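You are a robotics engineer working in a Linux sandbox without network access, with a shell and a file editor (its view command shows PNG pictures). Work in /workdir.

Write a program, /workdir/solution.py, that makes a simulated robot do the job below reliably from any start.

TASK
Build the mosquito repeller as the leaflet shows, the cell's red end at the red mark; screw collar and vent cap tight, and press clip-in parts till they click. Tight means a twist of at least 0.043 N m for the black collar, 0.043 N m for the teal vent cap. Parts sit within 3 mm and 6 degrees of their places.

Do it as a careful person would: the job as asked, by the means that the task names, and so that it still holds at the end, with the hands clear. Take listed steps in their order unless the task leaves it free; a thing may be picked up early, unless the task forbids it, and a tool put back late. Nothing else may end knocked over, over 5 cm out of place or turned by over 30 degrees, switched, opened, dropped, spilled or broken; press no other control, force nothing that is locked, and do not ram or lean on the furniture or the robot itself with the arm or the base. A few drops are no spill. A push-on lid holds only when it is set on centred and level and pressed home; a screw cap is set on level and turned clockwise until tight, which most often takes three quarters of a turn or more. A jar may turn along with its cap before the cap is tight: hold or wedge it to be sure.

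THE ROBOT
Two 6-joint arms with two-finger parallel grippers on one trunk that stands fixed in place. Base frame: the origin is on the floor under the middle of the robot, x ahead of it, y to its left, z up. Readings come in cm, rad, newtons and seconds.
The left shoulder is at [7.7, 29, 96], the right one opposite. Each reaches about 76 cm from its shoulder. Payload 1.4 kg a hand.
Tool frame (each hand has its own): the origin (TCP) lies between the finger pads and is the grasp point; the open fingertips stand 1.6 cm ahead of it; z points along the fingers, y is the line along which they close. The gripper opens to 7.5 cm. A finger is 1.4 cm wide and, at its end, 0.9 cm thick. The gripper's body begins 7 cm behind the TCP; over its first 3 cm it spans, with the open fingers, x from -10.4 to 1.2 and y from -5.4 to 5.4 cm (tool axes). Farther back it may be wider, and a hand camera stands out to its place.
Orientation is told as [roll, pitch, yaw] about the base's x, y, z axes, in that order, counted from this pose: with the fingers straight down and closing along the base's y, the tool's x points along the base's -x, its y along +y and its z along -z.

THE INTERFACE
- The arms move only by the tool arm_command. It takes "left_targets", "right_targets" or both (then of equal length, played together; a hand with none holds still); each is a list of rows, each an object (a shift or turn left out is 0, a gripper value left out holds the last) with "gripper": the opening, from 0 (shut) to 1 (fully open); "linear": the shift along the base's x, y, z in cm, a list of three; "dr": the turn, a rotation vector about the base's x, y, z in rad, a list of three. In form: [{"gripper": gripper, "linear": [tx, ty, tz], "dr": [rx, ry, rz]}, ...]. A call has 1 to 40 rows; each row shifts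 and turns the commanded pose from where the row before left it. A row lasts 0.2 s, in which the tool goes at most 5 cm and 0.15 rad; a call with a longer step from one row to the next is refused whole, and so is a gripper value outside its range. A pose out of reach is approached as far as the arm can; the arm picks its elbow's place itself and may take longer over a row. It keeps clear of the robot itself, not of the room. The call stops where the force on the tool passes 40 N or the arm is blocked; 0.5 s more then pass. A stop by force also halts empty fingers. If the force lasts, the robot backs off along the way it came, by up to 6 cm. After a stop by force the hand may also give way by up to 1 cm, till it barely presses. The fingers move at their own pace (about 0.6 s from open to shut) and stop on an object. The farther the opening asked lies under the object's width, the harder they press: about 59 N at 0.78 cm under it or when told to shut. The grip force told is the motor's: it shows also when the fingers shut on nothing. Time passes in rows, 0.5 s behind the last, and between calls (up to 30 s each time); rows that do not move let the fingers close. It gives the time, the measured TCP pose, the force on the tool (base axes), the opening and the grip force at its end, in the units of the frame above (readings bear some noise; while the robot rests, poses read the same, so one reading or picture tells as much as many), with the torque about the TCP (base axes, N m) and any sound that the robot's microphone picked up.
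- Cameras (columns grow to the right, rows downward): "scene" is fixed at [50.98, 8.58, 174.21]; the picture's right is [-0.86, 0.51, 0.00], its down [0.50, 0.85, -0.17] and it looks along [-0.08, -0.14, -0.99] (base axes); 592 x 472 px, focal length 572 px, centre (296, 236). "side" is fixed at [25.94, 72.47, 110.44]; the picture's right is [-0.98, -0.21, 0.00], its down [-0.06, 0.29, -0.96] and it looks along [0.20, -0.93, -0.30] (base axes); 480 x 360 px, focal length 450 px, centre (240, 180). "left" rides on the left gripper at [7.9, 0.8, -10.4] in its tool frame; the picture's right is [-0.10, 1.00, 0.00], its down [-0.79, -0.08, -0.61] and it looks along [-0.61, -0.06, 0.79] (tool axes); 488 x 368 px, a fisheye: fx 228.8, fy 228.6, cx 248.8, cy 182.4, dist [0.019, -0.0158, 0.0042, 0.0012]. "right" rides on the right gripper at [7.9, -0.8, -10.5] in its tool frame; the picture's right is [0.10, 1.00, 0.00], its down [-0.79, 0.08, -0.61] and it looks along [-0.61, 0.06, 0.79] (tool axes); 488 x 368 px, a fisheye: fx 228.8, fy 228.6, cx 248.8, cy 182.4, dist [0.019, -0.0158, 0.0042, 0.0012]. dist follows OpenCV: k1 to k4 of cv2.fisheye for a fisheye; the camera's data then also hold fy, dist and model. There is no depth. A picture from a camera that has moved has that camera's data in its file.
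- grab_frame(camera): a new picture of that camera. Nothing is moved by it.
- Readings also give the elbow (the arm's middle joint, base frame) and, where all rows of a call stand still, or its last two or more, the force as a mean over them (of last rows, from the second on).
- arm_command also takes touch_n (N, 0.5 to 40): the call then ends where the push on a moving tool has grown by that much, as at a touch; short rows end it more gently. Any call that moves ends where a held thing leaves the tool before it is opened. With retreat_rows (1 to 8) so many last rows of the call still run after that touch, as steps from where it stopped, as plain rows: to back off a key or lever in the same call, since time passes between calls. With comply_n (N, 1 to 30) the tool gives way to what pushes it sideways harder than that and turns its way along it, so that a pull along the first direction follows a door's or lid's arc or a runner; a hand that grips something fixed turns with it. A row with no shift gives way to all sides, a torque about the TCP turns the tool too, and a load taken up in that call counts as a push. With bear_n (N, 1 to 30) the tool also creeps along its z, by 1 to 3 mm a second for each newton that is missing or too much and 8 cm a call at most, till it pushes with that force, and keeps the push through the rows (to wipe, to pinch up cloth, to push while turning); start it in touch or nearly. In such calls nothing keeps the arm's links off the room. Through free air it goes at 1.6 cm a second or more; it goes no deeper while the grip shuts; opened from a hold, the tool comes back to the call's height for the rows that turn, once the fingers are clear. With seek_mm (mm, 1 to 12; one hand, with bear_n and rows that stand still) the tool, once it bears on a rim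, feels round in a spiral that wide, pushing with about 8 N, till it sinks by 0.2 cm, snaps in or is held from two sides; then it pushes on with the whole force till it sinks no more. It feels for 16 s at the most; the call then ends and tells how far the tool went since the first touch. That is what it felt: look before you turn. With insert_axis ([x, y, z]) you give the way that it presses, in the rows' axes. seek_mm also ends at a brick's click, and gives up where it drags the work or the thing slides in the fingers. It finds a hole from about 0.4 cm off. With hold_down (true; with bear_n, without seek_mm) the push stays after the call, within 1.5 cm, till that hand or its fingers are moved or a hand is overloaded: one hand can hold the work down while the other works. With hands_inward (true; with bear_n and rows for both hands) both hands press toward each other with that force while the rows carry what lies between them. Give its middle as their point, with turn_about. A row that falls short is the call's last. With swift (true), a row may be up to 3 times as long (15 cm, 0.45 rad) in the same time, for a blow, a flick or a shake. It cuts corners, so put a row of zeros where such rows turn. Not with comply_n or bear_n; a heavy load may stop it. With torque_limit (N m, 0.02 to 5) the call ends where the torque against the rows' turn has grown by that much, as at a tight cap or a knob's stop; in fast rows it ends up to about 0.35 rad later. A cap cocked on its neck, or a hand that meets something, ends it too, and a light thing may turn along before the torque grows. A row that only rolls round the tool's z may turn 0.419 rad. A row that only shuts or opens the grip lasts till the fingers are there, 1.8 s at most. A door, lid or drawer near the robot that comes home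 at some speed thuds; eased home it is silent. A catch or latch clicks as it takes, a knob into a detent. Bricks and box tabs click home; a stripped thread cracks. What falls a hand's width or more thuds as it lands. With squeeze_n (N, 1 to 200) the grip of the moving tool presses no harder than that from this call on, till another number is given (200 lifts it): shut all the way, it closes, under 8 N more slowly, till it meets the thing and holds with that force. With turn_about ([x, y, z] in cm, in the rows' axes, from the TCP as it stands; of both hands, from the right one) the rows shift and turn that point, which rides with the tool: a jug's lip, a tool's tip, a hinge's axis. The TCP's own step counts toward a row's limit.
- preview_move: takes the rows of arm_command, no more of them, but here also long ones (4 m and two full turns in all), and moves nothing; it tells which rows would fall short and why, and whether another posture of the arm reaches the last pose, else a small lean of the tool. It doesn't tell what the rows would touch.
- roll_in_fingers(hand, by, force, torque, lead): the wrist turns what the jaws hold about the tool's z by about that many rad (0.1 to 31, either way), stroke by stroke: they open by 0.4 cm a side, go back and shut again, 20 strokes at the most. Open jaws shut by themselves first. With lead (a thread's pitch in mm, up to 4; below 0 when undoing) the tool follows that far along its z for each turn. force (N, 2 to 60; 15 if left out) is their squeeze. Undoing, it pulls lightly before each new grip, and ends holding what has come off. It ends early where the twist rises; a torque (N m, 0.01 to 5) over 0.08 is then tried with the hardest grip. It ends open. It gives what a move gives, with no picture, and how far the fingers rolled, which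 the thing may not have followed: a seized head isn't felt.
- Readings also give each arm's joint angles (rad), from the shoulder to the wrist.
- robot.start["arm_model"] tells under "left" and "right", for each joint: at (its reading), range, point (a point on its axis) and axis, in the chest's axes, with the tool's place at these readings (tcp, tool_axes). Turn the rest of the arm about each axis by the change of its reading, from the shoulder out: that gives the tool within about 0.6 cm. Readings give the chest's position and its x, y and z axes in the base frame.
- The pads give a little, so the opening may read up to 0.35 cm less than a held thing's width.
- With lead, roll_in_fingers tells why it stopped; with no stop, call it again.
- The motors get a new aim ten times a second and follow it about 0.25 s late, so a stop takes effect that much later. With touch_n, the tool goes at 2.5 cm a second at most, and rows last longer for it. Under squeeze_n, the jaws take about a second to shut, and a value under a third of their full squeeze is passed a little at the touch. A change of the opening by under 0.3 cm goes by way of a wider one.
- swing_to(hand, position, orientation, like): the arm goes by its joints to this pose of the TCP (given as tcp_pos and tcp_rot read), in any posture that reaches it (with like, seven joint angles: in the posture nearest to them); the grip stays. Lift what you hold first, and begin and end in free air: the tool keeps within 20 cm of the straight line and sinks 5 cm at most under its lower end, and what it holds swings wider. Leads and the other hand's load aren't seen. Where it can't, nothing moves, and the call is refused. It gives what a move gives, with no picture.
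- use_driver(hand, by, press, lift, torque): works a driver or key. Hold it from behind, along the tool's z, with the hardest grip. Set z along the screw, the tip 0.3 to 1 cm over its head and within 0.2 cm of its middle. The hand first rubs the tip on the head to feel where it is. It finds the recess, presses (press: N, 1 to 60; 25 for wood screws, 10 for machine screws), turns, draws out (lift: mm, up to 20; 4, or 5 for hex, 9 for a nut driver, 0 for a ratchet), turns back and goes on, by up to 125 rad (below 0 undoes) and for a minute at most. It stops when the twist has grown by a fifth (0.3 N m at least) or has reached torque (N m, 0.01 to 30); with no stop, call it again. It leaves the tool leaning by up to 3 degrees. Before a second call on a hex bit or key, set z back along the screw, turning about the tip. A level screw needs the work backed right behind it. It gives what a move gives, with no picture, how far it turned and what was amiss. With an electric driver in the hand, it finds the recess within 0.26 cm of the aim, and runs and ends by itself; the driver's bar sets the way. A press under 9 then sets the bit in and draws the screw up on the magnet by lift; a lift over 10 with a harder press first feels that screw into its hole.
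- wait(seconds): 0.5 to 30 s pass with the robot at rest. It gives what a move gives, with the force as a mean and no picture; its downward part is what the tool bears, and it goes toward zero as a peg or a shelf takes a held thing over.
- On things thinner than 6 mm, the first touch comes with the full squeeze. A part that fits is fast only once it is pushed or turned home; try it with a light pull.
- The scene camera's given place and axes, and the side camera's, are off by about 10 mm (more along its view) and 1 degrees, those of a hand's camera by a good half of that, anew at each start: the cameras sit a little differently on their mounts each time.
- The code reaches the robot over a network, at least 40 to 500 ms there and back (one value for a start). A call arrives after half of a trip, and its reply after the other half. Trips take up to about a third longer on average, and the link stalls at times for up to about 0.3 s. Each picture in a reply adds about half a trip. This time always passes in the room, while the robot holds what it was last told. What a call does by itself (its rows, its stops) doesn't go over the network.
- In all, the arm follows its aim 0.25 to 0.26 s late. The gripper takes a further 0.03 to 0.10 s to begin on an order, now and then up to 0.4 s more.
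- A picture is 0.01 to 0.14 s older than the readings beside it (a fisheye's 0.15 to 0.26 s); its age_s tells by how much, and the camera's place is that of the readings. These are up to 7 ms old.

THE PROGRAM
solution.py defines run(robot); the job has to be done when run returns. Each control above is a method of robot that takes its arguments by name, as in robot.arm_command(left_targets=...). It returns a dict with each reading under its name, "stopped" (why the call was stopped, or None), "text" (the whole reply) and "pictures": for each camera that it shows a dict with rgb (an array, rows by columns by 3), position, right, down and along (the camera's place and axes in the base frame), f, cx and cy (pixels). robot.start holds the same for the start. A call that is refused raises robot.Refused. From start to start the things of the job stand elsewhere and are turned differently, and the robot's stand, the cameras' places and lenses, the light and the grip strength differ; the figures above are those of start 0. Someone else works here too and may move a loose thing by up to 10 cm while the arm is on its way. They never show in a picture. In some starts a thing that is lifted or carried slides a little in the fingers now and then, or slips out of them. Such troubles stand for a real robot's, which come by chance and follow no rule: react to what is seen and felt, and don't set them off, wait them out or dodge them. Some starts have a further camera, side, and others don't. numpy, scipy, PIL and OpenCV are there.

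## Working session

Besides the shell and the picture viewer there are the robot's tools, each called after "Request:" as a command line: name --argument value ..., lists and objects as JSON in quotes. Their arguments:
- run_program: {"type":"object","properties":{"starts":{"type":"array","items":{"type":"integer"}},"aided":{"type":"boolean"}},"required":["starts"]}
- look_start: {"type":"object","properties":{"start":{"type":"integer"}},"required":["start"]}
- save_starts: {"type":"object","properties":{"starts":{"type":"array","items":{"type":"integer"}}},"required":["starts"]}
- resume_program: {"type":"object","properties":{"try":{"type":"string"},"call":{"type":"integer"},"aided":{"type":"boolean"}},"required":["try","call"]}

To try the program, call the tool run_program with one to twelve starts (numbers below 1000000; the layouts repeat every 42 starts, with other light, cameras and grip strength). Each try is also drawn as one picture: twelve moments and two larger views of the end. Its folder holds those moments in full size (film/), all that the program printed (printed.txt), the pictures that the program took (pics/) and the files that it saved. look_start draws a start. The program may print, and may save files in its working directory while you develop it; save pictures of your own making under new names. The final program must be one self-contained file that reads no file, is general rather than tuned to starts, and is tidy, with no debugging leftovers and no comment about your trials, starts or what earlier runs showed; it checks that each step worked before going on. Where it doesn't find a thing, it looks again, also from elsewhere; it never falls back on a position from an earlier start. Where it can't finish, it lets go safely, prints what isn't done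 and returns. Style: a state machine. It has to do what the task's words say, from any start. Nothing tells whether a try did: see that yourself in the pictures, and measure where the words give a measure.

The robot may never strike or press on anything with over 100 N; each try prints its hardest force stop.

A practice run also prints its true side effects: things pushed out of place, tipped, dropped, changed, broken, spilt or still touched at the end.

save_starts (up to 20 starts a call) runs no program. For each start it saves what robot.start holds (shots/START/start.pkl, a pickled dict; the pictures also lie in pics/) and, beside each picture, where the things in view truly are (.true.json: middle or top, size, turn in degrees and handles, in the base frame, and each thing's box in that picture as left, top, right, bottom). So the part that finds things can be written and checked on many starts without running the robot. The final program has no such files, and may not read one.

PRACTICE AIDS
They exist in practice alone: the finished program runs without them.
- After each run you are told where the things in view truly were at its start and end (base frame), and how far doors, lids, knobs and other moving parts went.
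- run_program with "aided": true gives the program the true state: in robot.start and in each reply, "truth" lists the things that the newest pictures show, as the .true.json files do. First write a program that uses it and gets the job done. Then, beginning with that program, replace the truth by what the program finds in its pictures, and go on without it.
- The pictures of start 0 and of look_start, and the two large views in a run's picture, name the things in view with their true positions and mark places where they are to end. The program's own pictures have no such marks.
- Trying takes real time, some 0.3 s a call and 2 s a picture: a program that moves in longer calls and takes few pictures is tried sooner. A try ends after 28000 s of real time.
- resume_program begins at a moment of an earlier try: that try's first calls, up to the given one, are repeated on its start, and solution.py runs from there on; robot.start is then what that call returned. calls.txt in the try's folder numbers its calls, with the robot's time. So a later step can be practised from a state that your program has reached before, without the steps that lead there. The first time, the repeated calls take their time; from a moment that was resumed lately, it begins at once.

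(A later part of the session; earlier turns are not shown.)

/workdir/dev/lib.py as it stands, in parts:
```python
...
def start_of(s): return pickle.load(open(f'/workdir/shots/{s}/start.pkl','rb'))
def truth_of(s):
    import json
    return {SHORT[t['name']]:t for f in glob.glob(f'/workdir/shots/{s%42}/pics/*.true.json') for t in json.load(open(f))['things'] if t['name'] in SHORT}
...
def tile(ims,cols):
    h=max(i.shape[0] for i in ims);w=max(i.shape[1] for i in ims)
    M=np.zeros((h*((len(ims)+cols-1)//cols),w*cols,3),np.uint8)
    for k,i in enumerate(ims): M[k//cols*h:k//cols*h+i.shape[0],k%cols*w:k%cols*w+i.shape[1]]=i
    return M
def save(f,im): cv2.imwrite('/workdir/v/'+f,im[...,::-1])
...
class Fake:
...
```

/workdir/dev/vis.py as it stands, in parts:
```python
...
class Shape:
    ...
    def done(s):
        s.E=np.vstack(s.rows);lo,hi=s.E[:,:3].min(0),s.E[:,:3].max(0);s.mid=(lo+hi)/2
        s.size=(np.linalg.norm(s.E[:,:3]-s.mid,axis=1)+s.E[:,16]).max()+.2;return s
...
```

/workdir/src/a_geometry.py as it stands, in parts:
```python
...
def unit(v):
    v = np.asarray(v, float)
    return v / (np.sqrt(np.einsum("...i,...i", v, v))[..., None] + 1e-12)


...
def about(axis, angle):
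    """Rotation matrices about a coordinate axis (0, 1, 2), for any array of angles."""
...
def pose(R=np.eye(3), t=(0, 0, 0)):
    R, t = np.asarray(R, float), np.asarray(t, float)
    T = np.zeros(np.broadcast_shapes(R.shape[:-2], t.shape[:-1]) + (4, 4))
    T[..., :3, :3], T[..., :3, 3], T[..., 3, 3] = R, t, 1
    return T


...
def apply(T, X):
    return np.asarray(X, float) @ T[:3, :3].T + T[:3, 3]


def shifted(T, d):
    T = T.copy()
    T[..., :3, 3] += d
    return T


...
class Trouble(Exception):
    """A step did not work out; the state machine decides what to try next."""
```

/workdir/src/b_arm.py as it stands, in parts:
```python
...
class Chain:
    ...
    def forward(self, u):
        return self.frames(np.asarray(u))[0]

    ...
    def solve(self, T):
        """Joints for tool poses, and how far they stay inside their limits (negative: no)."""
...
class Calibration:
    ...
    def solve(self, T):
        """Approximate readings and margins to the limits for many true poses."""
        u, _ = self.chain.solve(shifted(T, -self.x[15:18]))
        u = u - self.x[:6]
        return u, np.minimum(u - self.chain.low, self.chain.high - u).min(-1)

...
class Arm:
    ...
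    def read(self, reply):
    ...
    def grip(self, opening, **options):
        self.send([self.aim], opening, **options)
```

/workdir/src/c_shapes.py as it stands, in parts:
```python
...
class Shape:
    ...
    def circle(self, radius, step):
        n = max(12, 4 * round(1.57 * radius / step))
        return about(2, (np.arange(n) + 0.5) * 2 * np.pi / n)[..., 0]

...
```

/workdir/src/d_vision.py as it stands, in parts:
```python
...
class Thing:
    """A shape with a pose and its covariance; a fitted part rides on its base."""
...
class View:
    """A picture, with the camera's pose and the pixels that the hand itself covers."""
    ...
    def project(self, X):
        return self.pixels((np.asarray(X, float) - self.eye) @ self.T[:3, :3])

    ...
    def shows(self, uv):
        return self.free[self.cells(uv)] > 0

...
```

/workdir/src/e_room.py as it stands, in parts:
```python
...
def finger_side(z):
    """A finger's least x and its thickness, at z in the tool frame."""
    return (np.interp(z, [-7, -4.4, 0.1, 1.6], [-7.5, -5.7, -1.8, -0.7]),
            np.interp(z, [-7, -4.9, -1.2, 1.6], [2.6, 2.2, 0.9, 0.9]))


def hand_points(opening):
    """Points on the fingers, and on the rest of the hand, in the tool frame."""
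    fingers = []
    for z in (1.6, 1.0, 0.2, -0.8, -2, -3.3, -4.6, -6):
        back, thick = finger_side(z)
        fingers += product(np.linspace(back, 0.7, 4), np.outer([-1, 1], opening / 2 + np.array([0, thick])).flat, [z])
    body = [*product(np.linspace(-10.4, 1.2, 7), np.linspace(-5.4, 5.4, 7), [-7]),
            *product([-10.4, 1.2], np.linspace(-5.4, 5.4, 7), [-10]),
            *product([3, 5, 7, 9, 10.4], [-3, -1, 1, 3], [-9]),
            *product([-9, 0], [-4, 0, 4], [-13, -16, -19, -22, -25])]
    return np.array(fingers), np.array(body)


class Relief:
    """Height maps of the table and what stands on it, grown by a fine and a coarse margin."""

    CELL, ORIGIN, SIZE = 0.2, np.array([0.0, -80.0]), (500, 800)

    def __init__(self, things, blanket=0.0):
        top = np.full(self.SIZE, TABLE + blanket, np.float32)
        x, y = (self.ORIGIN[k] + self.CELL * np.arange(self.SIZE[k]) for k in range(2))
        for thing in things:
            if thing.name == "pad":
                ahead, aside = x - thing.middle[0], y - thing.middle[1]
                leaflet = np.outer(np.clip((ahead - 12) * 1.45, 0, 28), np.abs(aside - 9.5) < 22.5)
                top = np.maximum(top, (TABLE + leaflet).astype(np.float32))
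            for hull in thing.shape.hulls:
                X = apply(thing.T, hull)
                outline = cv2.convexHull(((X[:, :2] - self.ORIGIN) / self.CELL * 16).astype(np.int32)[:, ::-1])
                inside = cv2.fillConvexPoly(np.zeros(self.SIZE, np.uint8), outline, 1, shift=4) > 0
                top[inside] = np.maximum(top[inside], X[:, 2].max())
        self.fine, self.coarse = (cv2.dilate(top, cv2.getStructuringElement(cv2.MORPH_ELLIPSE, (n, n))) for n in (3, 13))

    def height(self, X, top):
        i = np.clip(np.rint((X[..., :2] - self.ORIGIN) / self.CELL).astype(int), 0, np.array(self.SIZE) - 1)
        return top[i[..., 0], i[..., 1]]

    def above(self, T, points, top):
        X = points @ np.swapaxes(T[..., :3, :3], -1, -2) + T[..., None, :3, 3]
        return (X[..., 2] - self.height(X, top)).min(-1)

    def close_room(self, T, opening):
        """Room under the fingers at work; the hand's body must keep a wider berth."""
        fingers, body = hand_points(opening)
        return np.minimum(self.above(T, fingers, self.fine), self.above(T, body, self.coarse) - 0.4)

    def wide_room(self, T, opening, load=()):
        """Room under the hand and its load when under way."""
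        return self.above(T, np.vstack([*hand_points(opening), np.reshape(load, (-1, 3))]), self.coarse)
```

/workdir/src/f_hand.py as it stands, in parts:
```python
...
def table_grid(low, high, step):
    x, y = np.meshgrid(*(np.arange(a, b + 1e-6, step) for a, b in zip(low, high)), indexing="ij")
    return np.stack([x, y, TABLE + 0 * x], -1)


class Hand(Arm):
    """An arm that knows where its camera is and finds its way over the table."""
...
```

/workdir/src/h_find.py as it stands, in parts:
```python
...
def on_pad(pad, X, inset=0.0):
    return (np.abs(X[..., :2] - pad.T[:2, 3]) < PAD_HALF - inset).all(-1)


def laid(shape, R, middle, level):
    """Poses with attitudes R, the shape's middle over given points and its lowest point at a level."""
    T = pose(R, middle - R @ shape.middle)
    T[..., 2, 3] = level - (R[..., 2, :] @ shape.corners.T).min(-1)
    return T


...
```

```bash
cd /workdir; cat > src/g_parts.py <<'E'


# ---------------------------------------------------------------- the parts

UPRIGHT, LYING, INVERTED = about(1, [0, QUARTER, np.pi])
ROUND_RESTS = (UPRIGHT, LYING, INVERTED)
BOX_RESTS = (UPRIGHT, about(0, QUARTER), about(0, -QUARTER), LYING, about(1, -QUARTER), INVERTED)
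LOOSE, CLIP, SCREW = range(3)


@dataclass
class Part:
    title: str
    rests: tuple                # the attitudes in which it can lie on a flat surface, the usual one first
    turns: int = 0              # in how many turns about its z it fits; 0 for any
    hollow: tuple = None        # the middle of its hollow in the pad, and how deep it sits there
    widths: tuple = ()          # between the fingers, closing along its y and its x; one if it is round
    band: tuple = ()            # where along its z it can be gripped: from, best, to
    carrier: str = None         # the part that it is fitted to
    seat: np.ndarray = None     # its pose in the carrier's frame when it is home
    entry: float = 0.0          # how far above home it meets the carrier
    spare: float = 0.0          # how far above home the fingers may have to let go
    fixing: int = LOOSE


PARTS = {
    "foot": Part("heater foot", (UPRIGHT,), turns=1),
    "shell": Part("heater shell", BOX_RESTS, turns=1, widths=(5.0, 5.6), band=(1.0, 4.8, 6.7),
                  carrier="foot", seat=pose(t=(SOCKET_X, 0, FOOT_TOP)), entry=8.6, fixing=CLIP),
    "cap": Part("vent cap", ROUND_RESTS, widths=(4.88,), band=(0.1, 1.2, 2.3),
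                carrier="shell", seat=pose(t=(0, 0, 6.83)), entry=1.8, fixing=SCREW),
    "cover": Part("cell cover", (UPRIGHT, *about(1, [0.4, -0.4]), *BOX_RESTS[1:]), turns=2, hollow=(-5.5, -11, 0.55),
                  widths=(np.inf, 2.7), band=(0.55, 1.25, 1.9),
                  carrier="foot", seat=pose(t=(BAY_X, 0, FOOT_TOP - 0.55)), entry=0.55, fixing=CLIP),
    "refill": Part("refill", BOX_RESTS, turns=1, widths=(3.0, 3.6), band=(0.5, 2.8, 3.9),
                   carrier="foot", seat=pose(t=(SOCKET_X, 0, 2.2)), entry=1.0, fixing=CLIP),
    "cell": Part("heater cell", (LYING, UPRIGHT, INVERTED), hollow=(6, -11, 0.2), widths=(1.8,), band=(0, 3.2, 6.4),
                 carrier="foot", seat=pose(about(0, -QUARTER), (BAY_X, -3.2, 2.1)), entry=1.2, spare=0.9, fixing=CLIP),
    "ring": Part("heating ring", (UPRIGHT, about(0, 0.3), LYING, INVERTED), turns=2, hollow=(0, 1.8, 0.42),
                 widths=(2.84,), band=(0.45, 1.6, 2.2),
                 carrier="shell", seat=pose(t=(0, 0, 5.78)), entry=1.62, spare=0.3, fixing=CLIP),
    "collar": Part("collar", ROUND_RESTS, widths=(2.58,), band=(0.1, 1.2, 2.15),
                   carrier="refill", seat=pose(t=(0, 0, 4.3)), entry=1.9, fixing=SCREW),
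    "button": Part("button cap", ROUND_RESTS, hollow=(-7.5, 1.8, 0.6), widths=(1.72,), band=(0.62, 1.1, 1.6),
                   carrier="foot", seat=pose(t=(LAMP_X, -2, FOOT_TOP - 0.62)), entry=0.62, fixing=CLIP),
    "lens": Part("lamp lens", ROUND_RESTS, hollow=(-7.5, -4.5, 0.6), widths=(1.22,), band=(0.62, 1.1, 1.6),
                 carrier="foot", seat=pose(t=(LAMP_X, 2, FOOT_TOP - 0.62)), entry=0.62, fixing=CLIP),
    "holder": Part("wick holder", (*ROUND_RESTS, about(1, 1.19)), hollow=(-7.5, 9.8, 0.6), widths=(1.66,), band=(0.6, 1.0, 1.4),
                   carrier="refill", seat=pose(t=(0, 0, 4.8)), entry=0.6, fixing=CLIP),
    "wick": Part("wick", (UPRIGHT, LYING), hollow=(7.2, -4.5, 1.2), widths=(0.7,), band=(0, 7.4, 8.5),
                 carrier="refill", seat=pose(t=(0, 0, 0.3)), entry=6.2),
}
STEPS = ("cell", "cover", "lens", "button", "refill", "holder", "collar", "wick", "shell", "ring", "cap")
E
cat > src/i_plan.py <<'E'


# ---------------------------------------------------------------- planning grips

FINGERTIP = 1.6
YAWS = np.arange(16) * np.pi / 8


def contact_length(G, band):
    """How much of the part's flank lies on the finger's face, for tool poses G in the part's frame."""
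    heights = np.linspace(band[0], band[2], 40)
    X = (np.outer(heights, EZ) - G[..., None, :3, 3]) @ G[..., :3, :3]
    on = (X[..., 2] < FINGERTIP - 0.1) & (X[..., 2] > -1.5) & (X[..., 0] < 0.55) & (X[..., 0] > finger_side(X[..., 2])[0] + 0.15)
    return on.mean(-1) * (band[2] - band[0])


def squared_up(name, T):
    """A round part's pose, turned about its own axis so that its y is level."""
    return T if PARTS[name].turns else T @ pose(about(2, np.arctan2(T[2, 1], T[2, 0])))


def seat_poses(name, carrier):
    """The poses in which the part is home in its carrier."""
    part = PARTS[name]
    turns = np.arange(part.turns) * 2 * np.pi / part.turns if part.turns else YAWS
    return carrier.T @ part.seat @ pose(about(2, turns))


def free_opening(width):
    return min(Arm.OPEN, width + 1.6)


@dataclass
class Leg:
    """One grip by one hand, which takes a part to one of some equivalent poses."""
    hand: Hand
    grip: np.ndarray
    width: float
    goals: np.ndarray
    final: bool
    cost: float


class Planner:
    """Finds the cheapest way from where a part lies to its seat, setting it down twice at the most.

    Costs are kept for each hand, direction of closing and kind of grip (tilt and depth).
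    """

    def __init__(self, name, bench, shunned=()):
        self.name, self.part, self.bench, self.shunned = name, PARTS[name], bench, shunned
        self.relief = bench.relief(name)
        part = self.part
        tilts, depths = (g.ravel() for g in np.meshgrid(np.arange(-18, 18) * np.pi / 18, [-0.15, 0.05, 0.25, 0.45, 0.8, 1.5]))
        R = about(1, tilts) @ DOWN
        kinds = pose(R, part.band[1] * EZ + R[..., 2] * (depths - FINGERTIP)[:, None])
        contact = np.minimum(contact_length(kinds, part.band), 5 * np.maximum(depths, 0) + 2 * np.cos(tilts) ** 2)
        kinds, self.weakness = kinds[contact > 0.28], 0.5 / np.minimum(contact[contact > 0.28], 1.6)
        closings = YAWS if len(part.widths) == 1 else np.arange(4) * QUARTER
        self.widths = np.resize(part.widths, len(closings))
        self.grips = pose(about(2, closings))[:, None] @ kinds

    def costs(self, poses, lift):
        """For part poses: the cost of each grip with each hand; infinite where it can't be done."""
        tools = poses[:, None, None] @ self.grips
        slope, fall = np.abs(tools[..., 2, 1]), -tools[..., 2, 2]
        cost = np.full((len(self.bench.hands), *slope.shape), np.inf, np.float32)
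        for width in set(self.widths) - {np.inf}:
            at = np.nonzero((slope < 0.5) & (fall > np.where(tools[..., 2, 3] > TABLE + 4, 0.1, 0.45))
                            & (self.widths == width)[:, None])
            T = tools[at]
            reach = np.array([np.minimum(hand.cal.solve(T)[1], hand.cal.solve(shifted(T, lift * EZ))[1])
                              for hand in self.bench.hands])
            room, some = np.zeros(len(T)), np.flatnonzero(reach.max(0) > 0.05)
            for batch in np.array_split(some, 1 + len(some) // 2000):
                room[batch] = self.relief.close_room(T[batch], width, free_opening(width))
            price = 1.2 * np.arccos(np.minimum(fall[at], 1)) ** 2 + 8 * slope[at] ** 2 + 3 * np.maximum(0.3 - room, 0)
            for k in range(len(cost)):
                cost[(k, *at)] = np.where((reach[k] > 0.05) & (room > 0.03), price + 3 * np.maximum(0.3 - reach[k], 0), np.inf)
        return cost

    def stops(self, start, seat):
        """Poses in which the part can be set down, in groups that differ by a turn about its own axis."""
        shape, pad = SHAPES[self.name], self.bench.pad
        spots = (pad.T[:3, 3] * [1, 1, 0] + table_grid((-9, -21), (8, 22), 1.0)).reshape(-1, 3)
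        around = spots[:, None] + (shape.radius + 0.8) * np.vstack([about(2, YAWS)[..., 0] * r for r in (0.3, 0.65, 1)])
        heights = self.relief.height(around, self.relief.fine)
        hollows = pad.T[:3, 3] + [(*part.hollow[:2], 0) for part in PARTS.values() if part.hollow] 
        hollows = np.vstack([hollows, hollows[0] + np.outer([-4, 4], EY), hollows[1] + np.outer([-2.5, 2.5], EX)])
        flat = (np.ptp(heights, axis=1) < 0.1) & (heights[:, 0] < TABLE + PAD_TOP + 0.1)
        flat &= norm(spots[:, None] - hollows, axis=2).min(1) > 1.3 + 0.7 * min(shape.radius, 2.5)
        spots, levels = spots[flat], heights[flat, 0]
        crowd = (self.relief.height(spots[:, None] + 5 * about(2, YAWS)[..., 0], self.relief.coarse) - levels[:, None]).clip(0, 4).mean(1)
        groups = []
        for wish in (self.bench.pad.middle * [0, 0.3, 0] + 30 * EX, start[:3, 3], seat[:3, 3], (start[:3, 3] + seat[:3, 3]) / 2) * 2:
            if len(spots):
                k = np.argmin(norm((spots - wish)[:, :2], axis=1) + 4 * crowd + 0.5 * np.maximum(spots[:, 0] - 38, 0))
                for rest in self.steady_rests():
                    poses = np.array([squared_up(self.name, T) for T in laid(shape, about(2, YAWS) @ rest, spots[k], levels[k])])
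                    groups += [(poses[0], rest)] if len(self.part.widths) == 1 and abs(rest[2, 2]) > 0.99 else [(T, rest) for T in poses]
                apart = norm(spots - spots[k], axis=1) > 4
                spots, levels, crowd = spots[apart], levels[apart], crowd[apart]
        return np.array([T for T, _ in groups]).reshape(-1, 4, 4), np.array([0.5 * (rest is not self.part.rests[0]) for _, rest in groups])

    def steady_rests(self):
        if self.name in ("cell", "wick"):
            return [rest for rest in self.part.rests if abs(rest[2, 2]) < 0.1]
        return [rest for rest in self.part.rests if np.abs(rest[2]).max() > 0.99 and rest[2, 2] > -0.9]

    def any_turn(self, cost):
        """Costs where the part may be turned about its own axis at will."""
        return np.broadcast_to(cost.min(-2, keepdims=True), cost.shape) if not self.part.turns else cost

    def first_leg(self):
        part, start = self.part, squared_up(self.name, self.bench.things[self.name].T)
        seats = seat_poses(self.name, self.bench.things[part.carrier])
        pick = self.costs(start[None], 3.0)[:, 0] + self.weakness
        for hand, tool in self.shunned:
            similar = np.abs(start @ self.grips - tool)[..., :3, :3].max((-1, -2)) < 0.45
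            pick[self.bench.hands.index(hand)] += 1.5 * similar
        home = self.any_turn(self.costs(shifted(seats[:part.turns or 1], part.spare * EZ), part.entry + 1.5).min(1))
        options = [(pick + 2 * home, seats, True)]
        if options[0][0].min() > 4.5:
            stops, oddness = self.stops(start, seats[0])
            if len(stops):
                at_stop = self.any_turn(self.costs(stops, 3.0))
                onward = (at_stop + (2 * home + self.weakness)[:, None]).min((0, 2, 3)) + oddness + 3
                first = (at_stop + onward[:, None, None]).min(1)
                if not np.isfinite(pick + first).any():
                    onward = (at_stop + (first + self.weakness)[:, None]).min((0, 2, 3)) + oddness + 3
                k = ((pick[:, None] + at_stop).min((0, 2, 3)) + onward).argmin()
                options.append((pick + at_stop[:, k] + onward[k], stops[k] @ pose(about(2, [0] if part.turns else YAWS)), False))
        cost, goals, final = min(options, key=lambda option: option[0].min())
        if not np.isfinite(cost).any():
            raise Trouble(f"no grip takes the {part.title} to its place")
        h, a, k = np.unravel_index(cost.argmin(), cost.shape)
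        return Leg(self.bench.hands[h], self.grips[a, k], self.widths[a], goals, final, cost.min())
E
python3 - <<'E'
import re
s=open('/workdir/src/e_room.py').read()
s=s.replace('''def hand_points(opening):
    """Points on the fingers, and on the rest of the hand, in the tool frame."""
    fingers = []
    for z in (1.6, 1.0, 0.2, -0.8, -2, -3.3, -4.6, -6):
        back, thick = finger_side(z)
        fingers += product(np.linspace(back, 0.7, 4), np.outer([-1, 1], opening / 2 + np.array([0, thick])).flat, [z])
''','''def hand_points(least, most):
    """Points that the fingers sweep between two openings, and points on the rest of the hand (tool frame)."""
    fingers = []
    for z in (1.6, 0.8, -0.4, -1.8, -3.2, -4.6, -6):
        back, thick = finger_side(z)
        fingers += product(np.linspace(back, 0.6, 3), np.outer([-1, 1], np.linspace(least / 2, most / 2 + thick, 3)).flat, [z])
''').replace("[-7.5, -5.7, -1.8, -0.7]","[-7.5, -5.7, -1.8, -0.6]")
s=s.replace('''            for hull in thing.shape.hulls:''','''            for hull in thing.shape.hulls if thing.name != "leaflet" else ():''')
s=s.replace("def close_room(self, T, opening):","def close_room(self, T, least, most):").replace("fingers, body = hand_points(opening)","fingers, body = hand_points(least, most)").replace("*hand_points(opening), np","*hand_points(opening, opening), np")
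open('/workdir/src/e_room.py','w').write(s)
E
cat > dev/t12.py <<'E'
from lib import *
class B:
    def __init__(b,s):
        st=start_of(s);b.hands=[]
        for n in('left','right'):
            h=Hand.__new__(Hand);Arm.__init__(h,Fake(st),n);b.hands.append(h)
        tr=truth_of(s);b.things={'trunk':Thing('trunk',np.eye(4))};b.tr=tr
        for k,t in tr.items():
            c=np.array(t['centre']);R=about(2,np.radians(t['yaw']+90*(k=='pad')))@about(1 if k!='shell' else 0,np.radians(t['tilt']))
            if k=='cell': R=about(1,QUARTER)
            b.things[k]=Thing(k,laid(SHAPES[k],R,c,t['foot_top_z'][0]))
        b.pad=b.things['pad']
    def relief(b,*w): return Relief([t for k,t in b.things.items() if k not in w])
if __name__=='__main__':
  for s in range(int(sys.argv[1]),42,int(sys.argv[2])):
    b=B(s);out=[];t0=time.time()
    for k in STEPS:
        o=k[:4]+':'
        if k not in b.things: out.append(o+'?');b.things[k]=Thing(k,PARTS[k].seat,base=b.things[PARTS[k].carrier]);continue
        for n in range(4):
            try: leg=Planner(k,b).first_leg()
            except Trouble: o+='FAIL';break
            th=round(np.degrees(np.arctan2(np.hypot(*leg.grip[:2,2]),-leg.grip[2,2]))/10)-9*(k=='cell')
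            o+=leg.hand.name[0].upper()+(str(th) if th else '')
            b.things[k].T=leg.goals[0]
            if leg.final: break
        b.things[k]=Thing(k,PARTS[k].seat,base=b.things[PARTS[k].carrier])
        if o[-2:]!=':L': out.append(o)
    print(s,f'{time.time()-t0:.0f}s',*out,flush=True)
E
cd dev; export OMP_NUM_THREADS=1 OPENBLAS_NUM_THREADS=1; python3 t12.py 0 2 > /tmp/o0 2>&1 & python3 t12.py 1 2 > /tmp/o1 2>&1; wait; sort -n /tmp/o0 /tmp/o1
```

```text
0 6s cell:R2L cove:R1L4 lens:RL1 butt:L2 refi:L4 coll:L4 wick:L5 shel:L3 ring:L2
1 3s cell:RL cove:R4 lens:R3 hold:L1 wick:R3 shel:R3 ring:L1
2 5s cell:R4 cove:L1 lens:RL refi:L2 hold:FAIL coll:L4 wick:L3 shel:L1 cap:L1
3 9s cell:R2L2 cove:R1L2 lens:FAIL butt:L3 refi:R3L2 hold:L1 coll:L5 wick:L6 shel:L5 ring:R2L2 cap:L3
4 4s cell:R4 cove:R4 lens:L4 butt:R2 refi:L2 hold:L3 coll:R4 wick:R5 shel:L4 ring:FAIL cap:L3
5 10s cell:RL cove:FAIL lens:R3 refi:L10R5L coll:FAIL wick:L4 shel:L1
6 2s cell:R2 cove:R2 lens:R1 refi:R4 hold:FAIL coll:R3 wick:R4 shel:L1 cap:L1
7 6s cell:RL cove:FAIL lens:R4 refi:L1 hold:FAIL coll:R4 wick:R4 shel:L1 cap:L2
8 2s cell:RL cove:L4 coll:L2 wick:L2
9 4s cell:R1L cove:L2 lens:L4 butt:FAIL coll:L3 wick:L3 shel:L2 ring:L1 cap:L2
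10 3s cell:R1L-3 cove:FAIL lens:R4 butt:L2 refi:R3 coll:L3 wick:R3 shel:R4 ring:L2 cap:L2
11 6s cell:RL cove:RL lens:R3 butt:FAIL coll:L4 wick:L3
12 3s cell:R2 cove:FAIL lens:R1 refi:L1 hold:L3 coll:R3 wick:R4 shel:L4 ring:L2
13 7s cell:R4 cove:RL1 lens:FAIL refi:L9L4 coll:R4 wick:L4 cap:L1
14 5s cell:R1L-1 cove:RL3 lens:RL1 butt:L2 refi:R3 hold:FAIL coll:R3 wick:R4 shel:L5 ring:L3 cap:L2
15 8s cell:R1L cove:L5 lens:FAIL butt:FAIL refi:R5L coll:RL wick:L5 shel:L4 ring:L2
16 1s cell:R2 cove:R2 lens:R1 butt:R1 hold:L1 coll:R3 wick:R4 shel:R4 ring:L3
17 5s cell:R2L1 cove:R1L2 lens:R1L2 butt:L2 coll:L3 wick:L5 ring:L3 cap:L4
18 5s cell:R1L cove:R4 lens:RL1 butt:L2 hold:FAIL coll:R3 wick:R4 shel:L3 ring:L3
19 3s cell:R cove:R1 lens:R refi:L2 coll:R3 wick:L3 shel:L1 ring:FAIL
20 1s cell:R3 cove:R3 lens:R3 refi:R1 hold:L1 coll:R1 wick:R2 shel:L2 ring:L1
21 6s cell:R4 cove:RL1 lens:R4 hold:R1L coll:FAIL wick:R3
22 6s cell:RL cove:RL lens:R4 refi:L3 coll:RL wick:L4 shel:L2
23 3s cell:R2 cove:R2 lens:R2 refi:R4 coll:R3 wick:R4 shel:L5L1
24 4s cell:RL cove:R15L4L lens:R3 coll:L4 wick:L4 cap:L1
25 5s cell:R2L1 cove:RL2 lens:L2 coll:L3 wick:L5 shel:FAIL ring:L1 cap:L2
26 7s cell:R3L1 cove:FAIL lens:R4 refi:R4 coll:L3 wick:R4 shel:L3 ring:R10R5L
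27 4s cell:R3 cove:FAIL lens:R4 butt:R3 refi:L1 hold:L2 coll:R3 wick:R4 shel:L2 ring:RL1 cap:R4
28 11s cell:R2R-4L-2 cove:RR5 lens:L4 butt:L3 refi:R3R5 hold:L1 coll:L4 wick:R5 shel:L4R4L4 ring:R2L cap:L1
29 1s cell:R2 cove:R2 lens:R2 butt:L3 refi:L3 hold:L1 coll:R3 wick:R4 shel:L5 ring:R3 cap:L1
30 4s cell:RL cove:R1L lens:R4 wick:L3
31 4s cell:L3 cove:RL lens:FAIL butt:L1 refi:L1 coll:L2 wick:L1
32 7s cell:R1R-2 cove:R4 lens:FAIL butt:FAIL refi:R3R2 hold:R2 coll:FAIL wick:R2 shel:R3 ring:R2 cap:R2
33 9s cell:R1L cove:R3 lens:L4 butt:L3 refi:R1L hold:L2 coll:R4 wick:R4 shel:R2L1 ring:R3L1 cap:L2
34 2s cell:R1L cove:FAIL lens:R butt:L1 refi:L1 wick:L2
35 1s cell:R2 cove:R2 lens:R1 butt:R refi:R3 coll:R3 wick:R3 shel:R3 ring:R2 cap:L1
36 2s cell:RL cove:RL3 lens:R3 refi:R coll:L2 wick:R3
37 4s cell:RL-3 cove:R5 lens:R4 butt:L1 refi:R10R4 coll:R3 wick:R4 shel:L2 ring:L3
38 5s cell:R1L-1 cove:FAIL lens:R3 refi:R2L2 coll:RL1 wick:L5 shel:L2 ring:L2 cap:L2
39 3s cell:R2 cove:FAIL lens:FAIL butt:R1 coll:R3 wick:R4 shel:L3 ring:L2 cap:L2
40 2s cell:R3 cove:FAIL lens:R3 butt:L2 refi:L3 hold:L2 coll:R5 wick:R4 shel:L5 ring:L1 cap:L1
41 2s cell:RL cove:L2 lens:R4 refi:L1 coll:R2 wick:L3 shel:L1
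```

```bash
cd /workdir/dev; export OMP_NUM_THREADS=1 OPENBLAS_NUM_THREADS=1; cat > t13.py <<'E'
from t12 import *
for a in sys.argv[1:]:
    s,name=a.split(':');b=B(int(s))
    for k in STEPS:
        if k==name: break
        b.things[k]=Thing(k,PARTS[k].seat,base=b.things[PARTS[k].carrier])
    P=Planner(name,b);st=squared_up(name,b.things[name].T);part=P.part
    pick=P.costs(st[None],3)[:,0];seats=seat_poses(name,b.things[part.carrier]);home=P.costs(shifted(seats,part.spare*EZ),part.entry+1.5).min(1)
    th=np.round(np.degrees(np.arctan2(-P.grips[0,:,0,2],-P.grips[0,:,2,2]))/10).astype(int)
    f=lambda c:[sorted(set(th[np.isfinite(c[h]).any(0)].tolist())) for h in(0,1)]
    g=lambda c:[(x[0],x[-1],len(x)) if x else () for x in f(c)]
    stops,odd=P.stops(st,seats[0])
    print(a,b.tr[name]['centre'],b.tr[name]['tilt'],b.pad.T[:2,3],'pick',f(pick) if b.tr[name]['tilt'] else g(pick),'home',g(home),len(stops),g(P.costs(stops[odd==0],3).min(1)) if len(stops) else '')
E
python3 t13.py 10:cover 12:cover 26:cover 5:cover 7:cover 6:holder 7:holder 2:holder 4:ring 13:lens 39:lens 3:lens 5:collar 11:button 9:button 19:ring 25:shell
```

```text
10:cover [47.9, -32.6, 75.9] 0 [ 48.8 -12.5] pick [(), (-4, 4, 9)] home [(-2, 2, 5), ()] 400 [(-5, -4, 2), (-5, 4, 10)]
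12:cover [38.3, -28.5, 76.8] 0 [ 43.8 -17.5] pick [(), (-5, 1, 7)] home [(0, 1, 2), ()] 640 [(-5, 4, 6), (-5, 4, 10)]
26:cover [38.3, -23.5, 76.8] 0 [ 43.8 -12.5] pick [(), (-5, 0, 6)] home [(-4, 0, 5), ()] 320 [(), (-5, 4, 10)]
5:cover [32.4, -20.5, 76.1] 35 [43.8 -7.5] pick [[], []] home [(-4, 3, 8), ()] 640 [(-5, 4, 10), (-5, 4, 10)]
7:cover [31.3, -26.0, 76.6] 12 [ 43.8 -12.5] pick [[], []] home [(-4, 4, 9), (-5, -3, 3)] 400 [(-5, -3, 3), (-5, 4, 10)]
6:holder [41.3, -1.8, 75.7] 0 [ 38.8 -17.5] pick [(), ()] home [(-3, 3, 7), (-3, 3, 2)] 136 [(-4, 3, 8), (-4, 4, 9)]
7:holder [35.2, 3.0, 75.7] 0 [ 43.8 -12.5] pick [(), ()] home [(-3, 3, 7), ()] 136 [(-5, 4, 10), (-5, 4, 10)]
2:holder [26.1, 0.1, 75.8] 68 [38.8 -7.5] pick [[], []] home [(-3, 3, 7), ()] 136 [(-5, 4, 10), (-5, 4, 10)]
4:ring [57.4, -0.5, 76.1] 0 [ 48.8 -17.5] pick [(), (-4, -3, 2)] home [(-3, 3, 7), ()] 136 [(-5, 5, 11), (-5, 5, 11)]
13:lens [31.8, -10.9, 75.8] 0 [43.8 -7.5] pick [(), ()] home [(-4, 4, 9), (-4, 4, 6)] 136 [(-5, 4, 10), (-5, 4, 10)]
39:lens [26.6, -18.4, 75.8] 0 [ 38.8 -17.5] pick [(), ()] home [(-4, 2, 7), (-4, 1, 6)] 136 [(-5, 3, 9), (-5, 4, 10)]
3:lens [40.6, -23.6, 75.6] 68 [ 53.8 -12.5] pick [[], []] home [(-4, 4, 9), (-4, -4, 1)] 136 [(-5, 4, 10), (-5, 4, 10)]
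5:collar [52.4, -25.0, 76.3] 90 [43.8 -7.5] pick [[], []] home [(-7, 7, 15), (-7, -5, 3)] 136 [(-5, 4, 10), (-5, 4, 10)]
11:button [40.9, 9.1, 75.8] 64 [38.8 -7.5] pick [[], []] home [(-4, 3, 8), (-4, -2, 3)] 136 [(-5, 4, 10), (-5, 4, 10)]
9:button [49.1, 15.3, 75.8] 180 [43.8 -2.5] pick [[-18, -17, 15, 16, 17], []] home [(-4, 2, 7), ()] 136 [(-5, 4, 10), (-5, 4, 10)]
19:ring [20.4, -9.8, 76.4] 90 [ 33.8 -12.5] pick [[], []] home [(-3, 3, 7), (-3, 3, 3)] 136 [(-5, 4, 10), (-5, 4, 10)]
25:shell [59.4, 12.1, 78.7] 90 [48.8 -7.5] pick [[], []] home [(-7, 2, 10), ()] 640 [(-6, 6, 13), (-6, 6, 13)]
```

```bash
cd /workdir; python3 - <<'E'
s=open('/workdir/src/e_room.py').read()
s=s.replace("CELL, ORIGIN, SIZE = 0.2, np.array([0.0, -80.0]), (500, 800)","CELL, ORIGIN, SIZE = 0.125, np.array([5.0, -70.0]), (640, 1120)")
s=s.replace('''        self.fine, self.coarse = (cv2.dilate(top, cv2.getStructuringElement(cv2.MORPH_ELLIPSE, (n, n))) for n in (3, 13))''',
'''        self.exact = top
        self.fine, self.coarse = (cv2.dilate(top, cv2.getStructuringElement(cv2.MORPH_ELLIPSE, (n, n))) for n in (5, 19))''')
s=s.replace('''    def close_room(self, T, least, most):
        """Room under the fingers at work; the hand's body must keep a wider berth."""
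        fingers, body = hand_points(least, most)
        return np.minimum(self.above(T, fingers, self.fine), self.above(T, body, self.coarse) - 0.4)''','''    def close_room(self, T, least, most, tight=False):
        """Room under the fingers at work; the hand's body must keep a wider berth."""
        fingers, body = hand_points(least, most)
        return np.minimum(self.above(T, fingers, self.exact if tight else self.fine), self.above(T, body, self.coarse) - 0.3)''')
open('/workdir/src/e_room.py','w').write(s)
s=open('/workdir/src/i_plan.py').read()
a=s.index('def free_opening');b=s.index('@dataclass')
s=s[:a]+s[b:]
a=s.index('class Planner')
s=s[:a]+'''class Planner:
    """Finds the cheapest way from where a part lies to its seat, setting it down twice at the most.

    Costs are kept for each hand, direction of closing and kind of grip (tilt, depth and offset).
    A bold planner also tries grips off the middle and close to other things.
    """

    def __init__(self, name, bench, bold=False):
        self.name, self.part, self.shape, self.bench, self.bold = name, PARTS[name], SHAPES[name], bench, bold
        self.relief, part = bench.relief(name), self.part
        tilts, depths, offsets = (g.ravel() for g in np.meshgrid(
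            np.arange(-18, 18) * np.pi / 18 if not bold else np.arange(-36, 36) * np.pi / 36,
            [-0.15, 0.05, 0.25, 0.45, 0.8, 1.5], [0, -0.3, 0.3] if bold else [0]))
        R = about(1, tilts) @ DOWN
        kinds = pose(R, part.band[1] * EZ + R[..., 2] * (depths - FINGERTIP)[:, None] + R[..., 0] * offsets[:, None])
        contact = np.minimum(contact_length(kinds, part.band), 5 * np.maximum(depths, 0) + 2 * np.cos(tilts) ** 2)
        firm = contact > 0.28
        self.weakness = 0.5 / np.minimum(contact[firm], 1.6) + np.abs(offsets[firm])
        closings = YAWS if len(part.widths) == 1 else np.arange(4) * QUARTER
        self.widths = np.resize(part.widths, len(closings))
        self.grips = pose(about(2, closings))[:, None] @ kinds[firm]

    def room(self, T, width, gap, tight=False):
        return np.concatenate([self.relief.close_room(batch, width, min(Arm.OPEN, width + gap), tight)
                               for batch in np.array_split(T, 1 + len(T) // 2000)])

    def costs(self, poses, lift, kinds=True, narrow=False):
        """For part poses: the cost of each grip with each hand; infinite where it can't be done."""
        tool_z, tool_y = (np.einsum("pi,aki->pak", poses[:, 2, :3], self.grips[..., :3, k]) for k in (2, 1))
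        high = (poses @ [0, 0, self.part.band[1], 1])[:, 2, None, None] > TABLE + 4
        likely = (np.abs(tool_y) < (0.75 if narrow else 0.3)) & (-tool_z > np.where(high, 0.1, 0.45)) & kinds
        cost = np.full((len(self.bench.hands), *likely.shape), np.inf, np.float32)
        for width in set(self.widths) - {np.inf}:
            at = np.nonzero(likely & (self.widths == width)[:, None])
            T = poses[at[0]] @ self.grips[at[1:]]
            reach = np.array([np.minimum(hand.cal.solve(T)[1], hand.cal.solve(shifted(T, lift * EZ))[1])
                              for hand in self.bench.hands])
            price, open_ = np.full(len(T), np.inf), reach.max(0) > 0.05
            for gap, tight, extra in ((1.6, False, 0), (0.7, False, 0.5), (0.5, True, 1.5))[:1 + narrow + (narrow and self.bold)]:
                room = self.room(T[open_], width, gap, tight)
                price[open_] = np.where(room > 0.03, extra + 3 * np.maximum(0.3 - room, 0), np.inf)
                open_ &= np.isinf(price)
            price += 2 * np.arccos(np.minimum(-tool_z[at], 1)) ** 2 + 4 * tool_y[at] ** 2
            for k in range(len(cost)):
                cost[(k, *at)] = np.where(reach[k] > 0.05, price + 3 * np.maximum(0.3 - reach[k], 0), np.inf)
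        return cost

    def steady_rests(self):
        if self.name in ("cell", "wick"):
            return [LYING]
        return [rest for rest in self.part.rests if np.abs(rest[2]).max() > 0.99 and rest[2, 2] > -0.9]

    def stops(self, start, seat):
        """Poses in which the part can be set down on a flat, free spot, and a price for each."""
        pad = self.bench.pad.T[:3, 3]
        spots = (pad * [1, 1, 0] + table_grid((-10, -21), (8, 24), 1.0)).reshape(-1, 3)
        levels = self.relief.height(spots, self.relief.exact)
        around = self.relief.height(spots[:, None] + 4 * about(2, YAWS)[..., 0], self.relief.coarse)
        crowd = (around - levels[:, None]).clip(0, 4).mean(1) + 99 * (levels > TABLE + PAD_TOP + 0.1)
        wishes = [(min(pad[0], 33), 0.3 * pad[1]), (start[:2, 3] + seat[:2, 3]) / 2, start[:2, 3], seat[:2, 3], pad[:2] - 5]
        found = []
        for rest in self.steady_rests():
            outline = self.shape.edges[::1 + len(self.shape.edges) // 60, :3]
            low = (outline @ rest[2]) < (outline @ rest[2]).min() + 0.4
            for yaw in YAWS if len(self.part.widths) > 1 or abs(rest[2, 2]) < 0.99 else [0]:
                poses = laid(self.shape, np.tile(about(2, yaw) @ rest, (len(spots), 1, 1)), spots, levels)
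                X = outline @ poses[0, :3, :3].T + poses[:, None, :3, 3]
                free = self.relief.height(X, self.relief.coarse).max(1) < levels + 0.1
                free &= (on_pad(self.bench.pad, X[:, low], 1.0) | (levels < TABLE + 0.1)[:, None]).all(1)
                free[free] = norm(X[free][:, low, None, :2] - pad[:2] - HOLLOWS, axis=3).min((1, 2), initial=9) > 1.3
                for wish in wishes:
                    price = norm(spots[:, :2] - wish, axis=1) + 4 * crowd + 99 * ~free
                    k = price.argmin()
                    if price[k] < 99:
                        found.append((squared_up(self.name, poses[k]), 0.2 * crowd[k] + 0.5 * (rest is not self.part.rests[0])))
                        free &= norm(spots - spots[k], axis=1) > 3
        return np.array([T for T, _ in found]).reshape(-1, 4, 4), np.array([price for _, price in found])

    def any_turn(self, cost):
        """Costs where the part may be turned about its own axis at will."""
        return np.broadcast_to(cost.min(-2, keepdims=True), cost.shape) if not self.part.turns else cost

    def first_leg(self, shunned=()):
        """The next grip to take, or None; shunned grips (hand and tool pose) are taken only in need."""
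        part, start = self.part, squared_up(self.name, self.bench.things[self.name].T)
        seats = seat_poses(self.name, self.bench.things[part.carrier])
        pick = self.costs(start[None], 3.0, narrow=True)[:, 0] + self.weakness
        for hand, tool in shunned:
            pick[self.bench.hands.index(hand)] += 1.5 * (np.abs(start @ self.grips - tool)[..., :3, :3].max((-1, -2)) < 0.45)
        home = self.costs(shifted(seats[:part.turns or 1], part.spare * EZ), part.entry + 1.5, narrow=True)
        home = 2 * self.any_turn(home.min(1))
        options = [(pick + home, seats, True)]
        if options[0][0].min() > 4.5 and np.isfinite(pick).any():
            stops, prices = self.stops(start, seats[0])
            if len(stops):
                useful = np.isfinite(pick).any((0, 1)) | np.isfinite(home).any((0, 1)) | (self.weakness < 1)
                at_stop = self.any_turn(self.costs(stops, 3.0, useful))
                onward = (at_stop + (home + self.weakness)[:, None]).min((0, 2, 3)) + prices + 3
                second = (at_stop + onward[:, None, None]).min(1)
                onward = np.minimum(onward, (at_stop + (second + self.weakness)[:, None]).min((0, 2, 3)) + prices + 4)
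                k = ((pick[:, None] + at_stop).min((0, 2, 3)) + onward).argmin()
                options.append((pick + at_stop[:, k] + onward[k], stops[k] @ pose(about(2, [0] if part.turns else YAWS)), False))
        cost, goals, final = min(options, key=lambda option: option[0].min())
        if not np.isfinite(cost).any():
            return None
        h, a, k = np.unravel_index(cost.argmin(), cost.shape)
        return Leg(self.bench.hands[h], self.grips[a, k], self.widths[a], goals, final, cost.min())
'''
open('/workdir/src/i_plan.py','w').write(s)
s=open('/workdir/src/g_parts.py').read()
s+='''HOLLOWS = np.array([np.add(PARTS[name].hollow[:2], offset) for name, offsets in (
    ("cover", np.outer([-3.9, 3.9], EY[:2])), ("cell", np.outer([-2.7, -1, 1, 2.7], EX[:2])), ("ring", np.outer([-1, 1], EY[:2])),
    ("button", [0]), ("lens", [0]), ("holder", [0]), ("wick", [0])) for offset in offsets])
'''
open('/workdir/src/g_parts.py','w').write(s)
s=open('/workdir/dev/t12.py').read()
s=s.replace('''            try: leg=Planner(k,b).first_leg()
            except Trouble: o+='FAIL';break''','''            leg=Planner(k,b).first_leg()
            if not leg: o+='b';leg=Planner(k,b,True).first_leg()
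            if not leg: o+='FAIL';break''').replace("if o[-2:]!=':L'","if 'FAIL' in o or 'b' in o[5:] or len(o)>9 or '5' in o")
open('/workdir/dev/t12.py','w').write(s)
E
cd dev; export OMP_NUM_THREADS=1 OPENBLAS_NUM_THREADS=1; python3 t12.py 0 2 > /tmp/o0 2>&1 & python3 t12.py 1 2 > /tmp/o1 2>&1; wait; sort -n /tmp/o0 /tmp/o1 | tr '\n' '|'
```

```text
0 5s wick:L5|1 2s|2 2s hold:bFAIL|3 6s lens:bR5 coll:L5|4 4s wick:R5|5 6s cove:bFAIL refi:L11R5L|6 1s|7 7s cove:bR3 hold:bL|8 2s|9 5s butt:bFAIL|10 3s cell:R1L-1|11 4s butt:bFAIL|12 1s|13 5s lens:bL|14 7s cell:R1L-1 hold:bR9L4L|15 13s lens:bFAIL butt:bR11R5L1 refi:L5L wick:L5|16 1s|17 4s wick:L5|18 4s hold:bR5|19 2s ring:bFAIL|20 1s|21 4s coll:L5|22 4s|23 3s|24 5s cove:R14R5L|25 3s wick:L5 shel:bFAIL|26 7s ring:bFAIL|27 2s cove:bFAIL|28 8s wick:R5|29 1s|30 4s|31 5s lens:bFAIL|32 10s cell:R1L-1 lens:bR9L4 butt:bR14R10L4|33 5s|34 2s cove:bFAIL|35 1s|36 3s|37 5s butt:bL1 refi:R10R4|38 5s wick:L5|39 2s lens:bR|40 3s cove:bFAIL coll:R5|41 2s|
```

```bash
cd /workdir/dev; export OMP_NUM_THREADS=1 OPENBLAS_NUM_THREADS=1; cat > t14.py <<'E'
from lib import *
c=[]
for s in range(48):
    st=start_of(s)
    if 'side' not in st['pictures']: continue
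    v=View(st['pictures']['side'])
    for n in('left','right'):
        h=Arm(Fake(st),n);T=h.chain.forward(h.u);uv=v.project(apply(T,[(0,0,2),(12,0,-14),(-12,0,-14)]))
        if v.shows(uv).all(): c.append((abs(unit(T[:3,3]-v.eye)@T[:3,1]),s,n,v,T))
c.sort(key=lambda a:-a[0]);print([(round(a[0],2),a[1],a[2]) for a in c[:8]])
ims=[]
for _,s,n,v,T in c[:2]:
    x,z=np.meshgrid(np.linspace(-14,14,560),np.linspace(-22,4,520));uv=v.project(apply(T,np.stack([x,0*x,z],-1))).astype(np.float32)
    im=cv2.remap(v.image,uv,None,cv2.INTER_CUBIC);im=(255*np.clip(im/200,0,1)**.55).astype(np.uint8)
    for X,Z in[(0,0),(-10.4,-7),(-10.4,-10),(1.2,-7),(1.2,-10),(7.9,-10.4),(-5.64,-4.36),(.55,1.6),(10.4,-9)]: cv2.circle(im,(int((X+14)*20),int((Z+22)*20)),3,(255,0,0),-1)
    ims.append(im)
save('a.png',tile(ims,2))
E
python3 t14.py
```

```text
[(np.float64(1.0), 3, 'right'), (np.float64(1.0), 46, 'right'), (np.float64(1.0), 24, 'right'), (np.float64(0.99), 45, 'right'), (np.float64(0.99), 22, 'right'), (np.float64(0.99), 26, 'left'), (np.float64(0.99), 0, 'right'), (np.float64(0.99), 25, 'right')]
```

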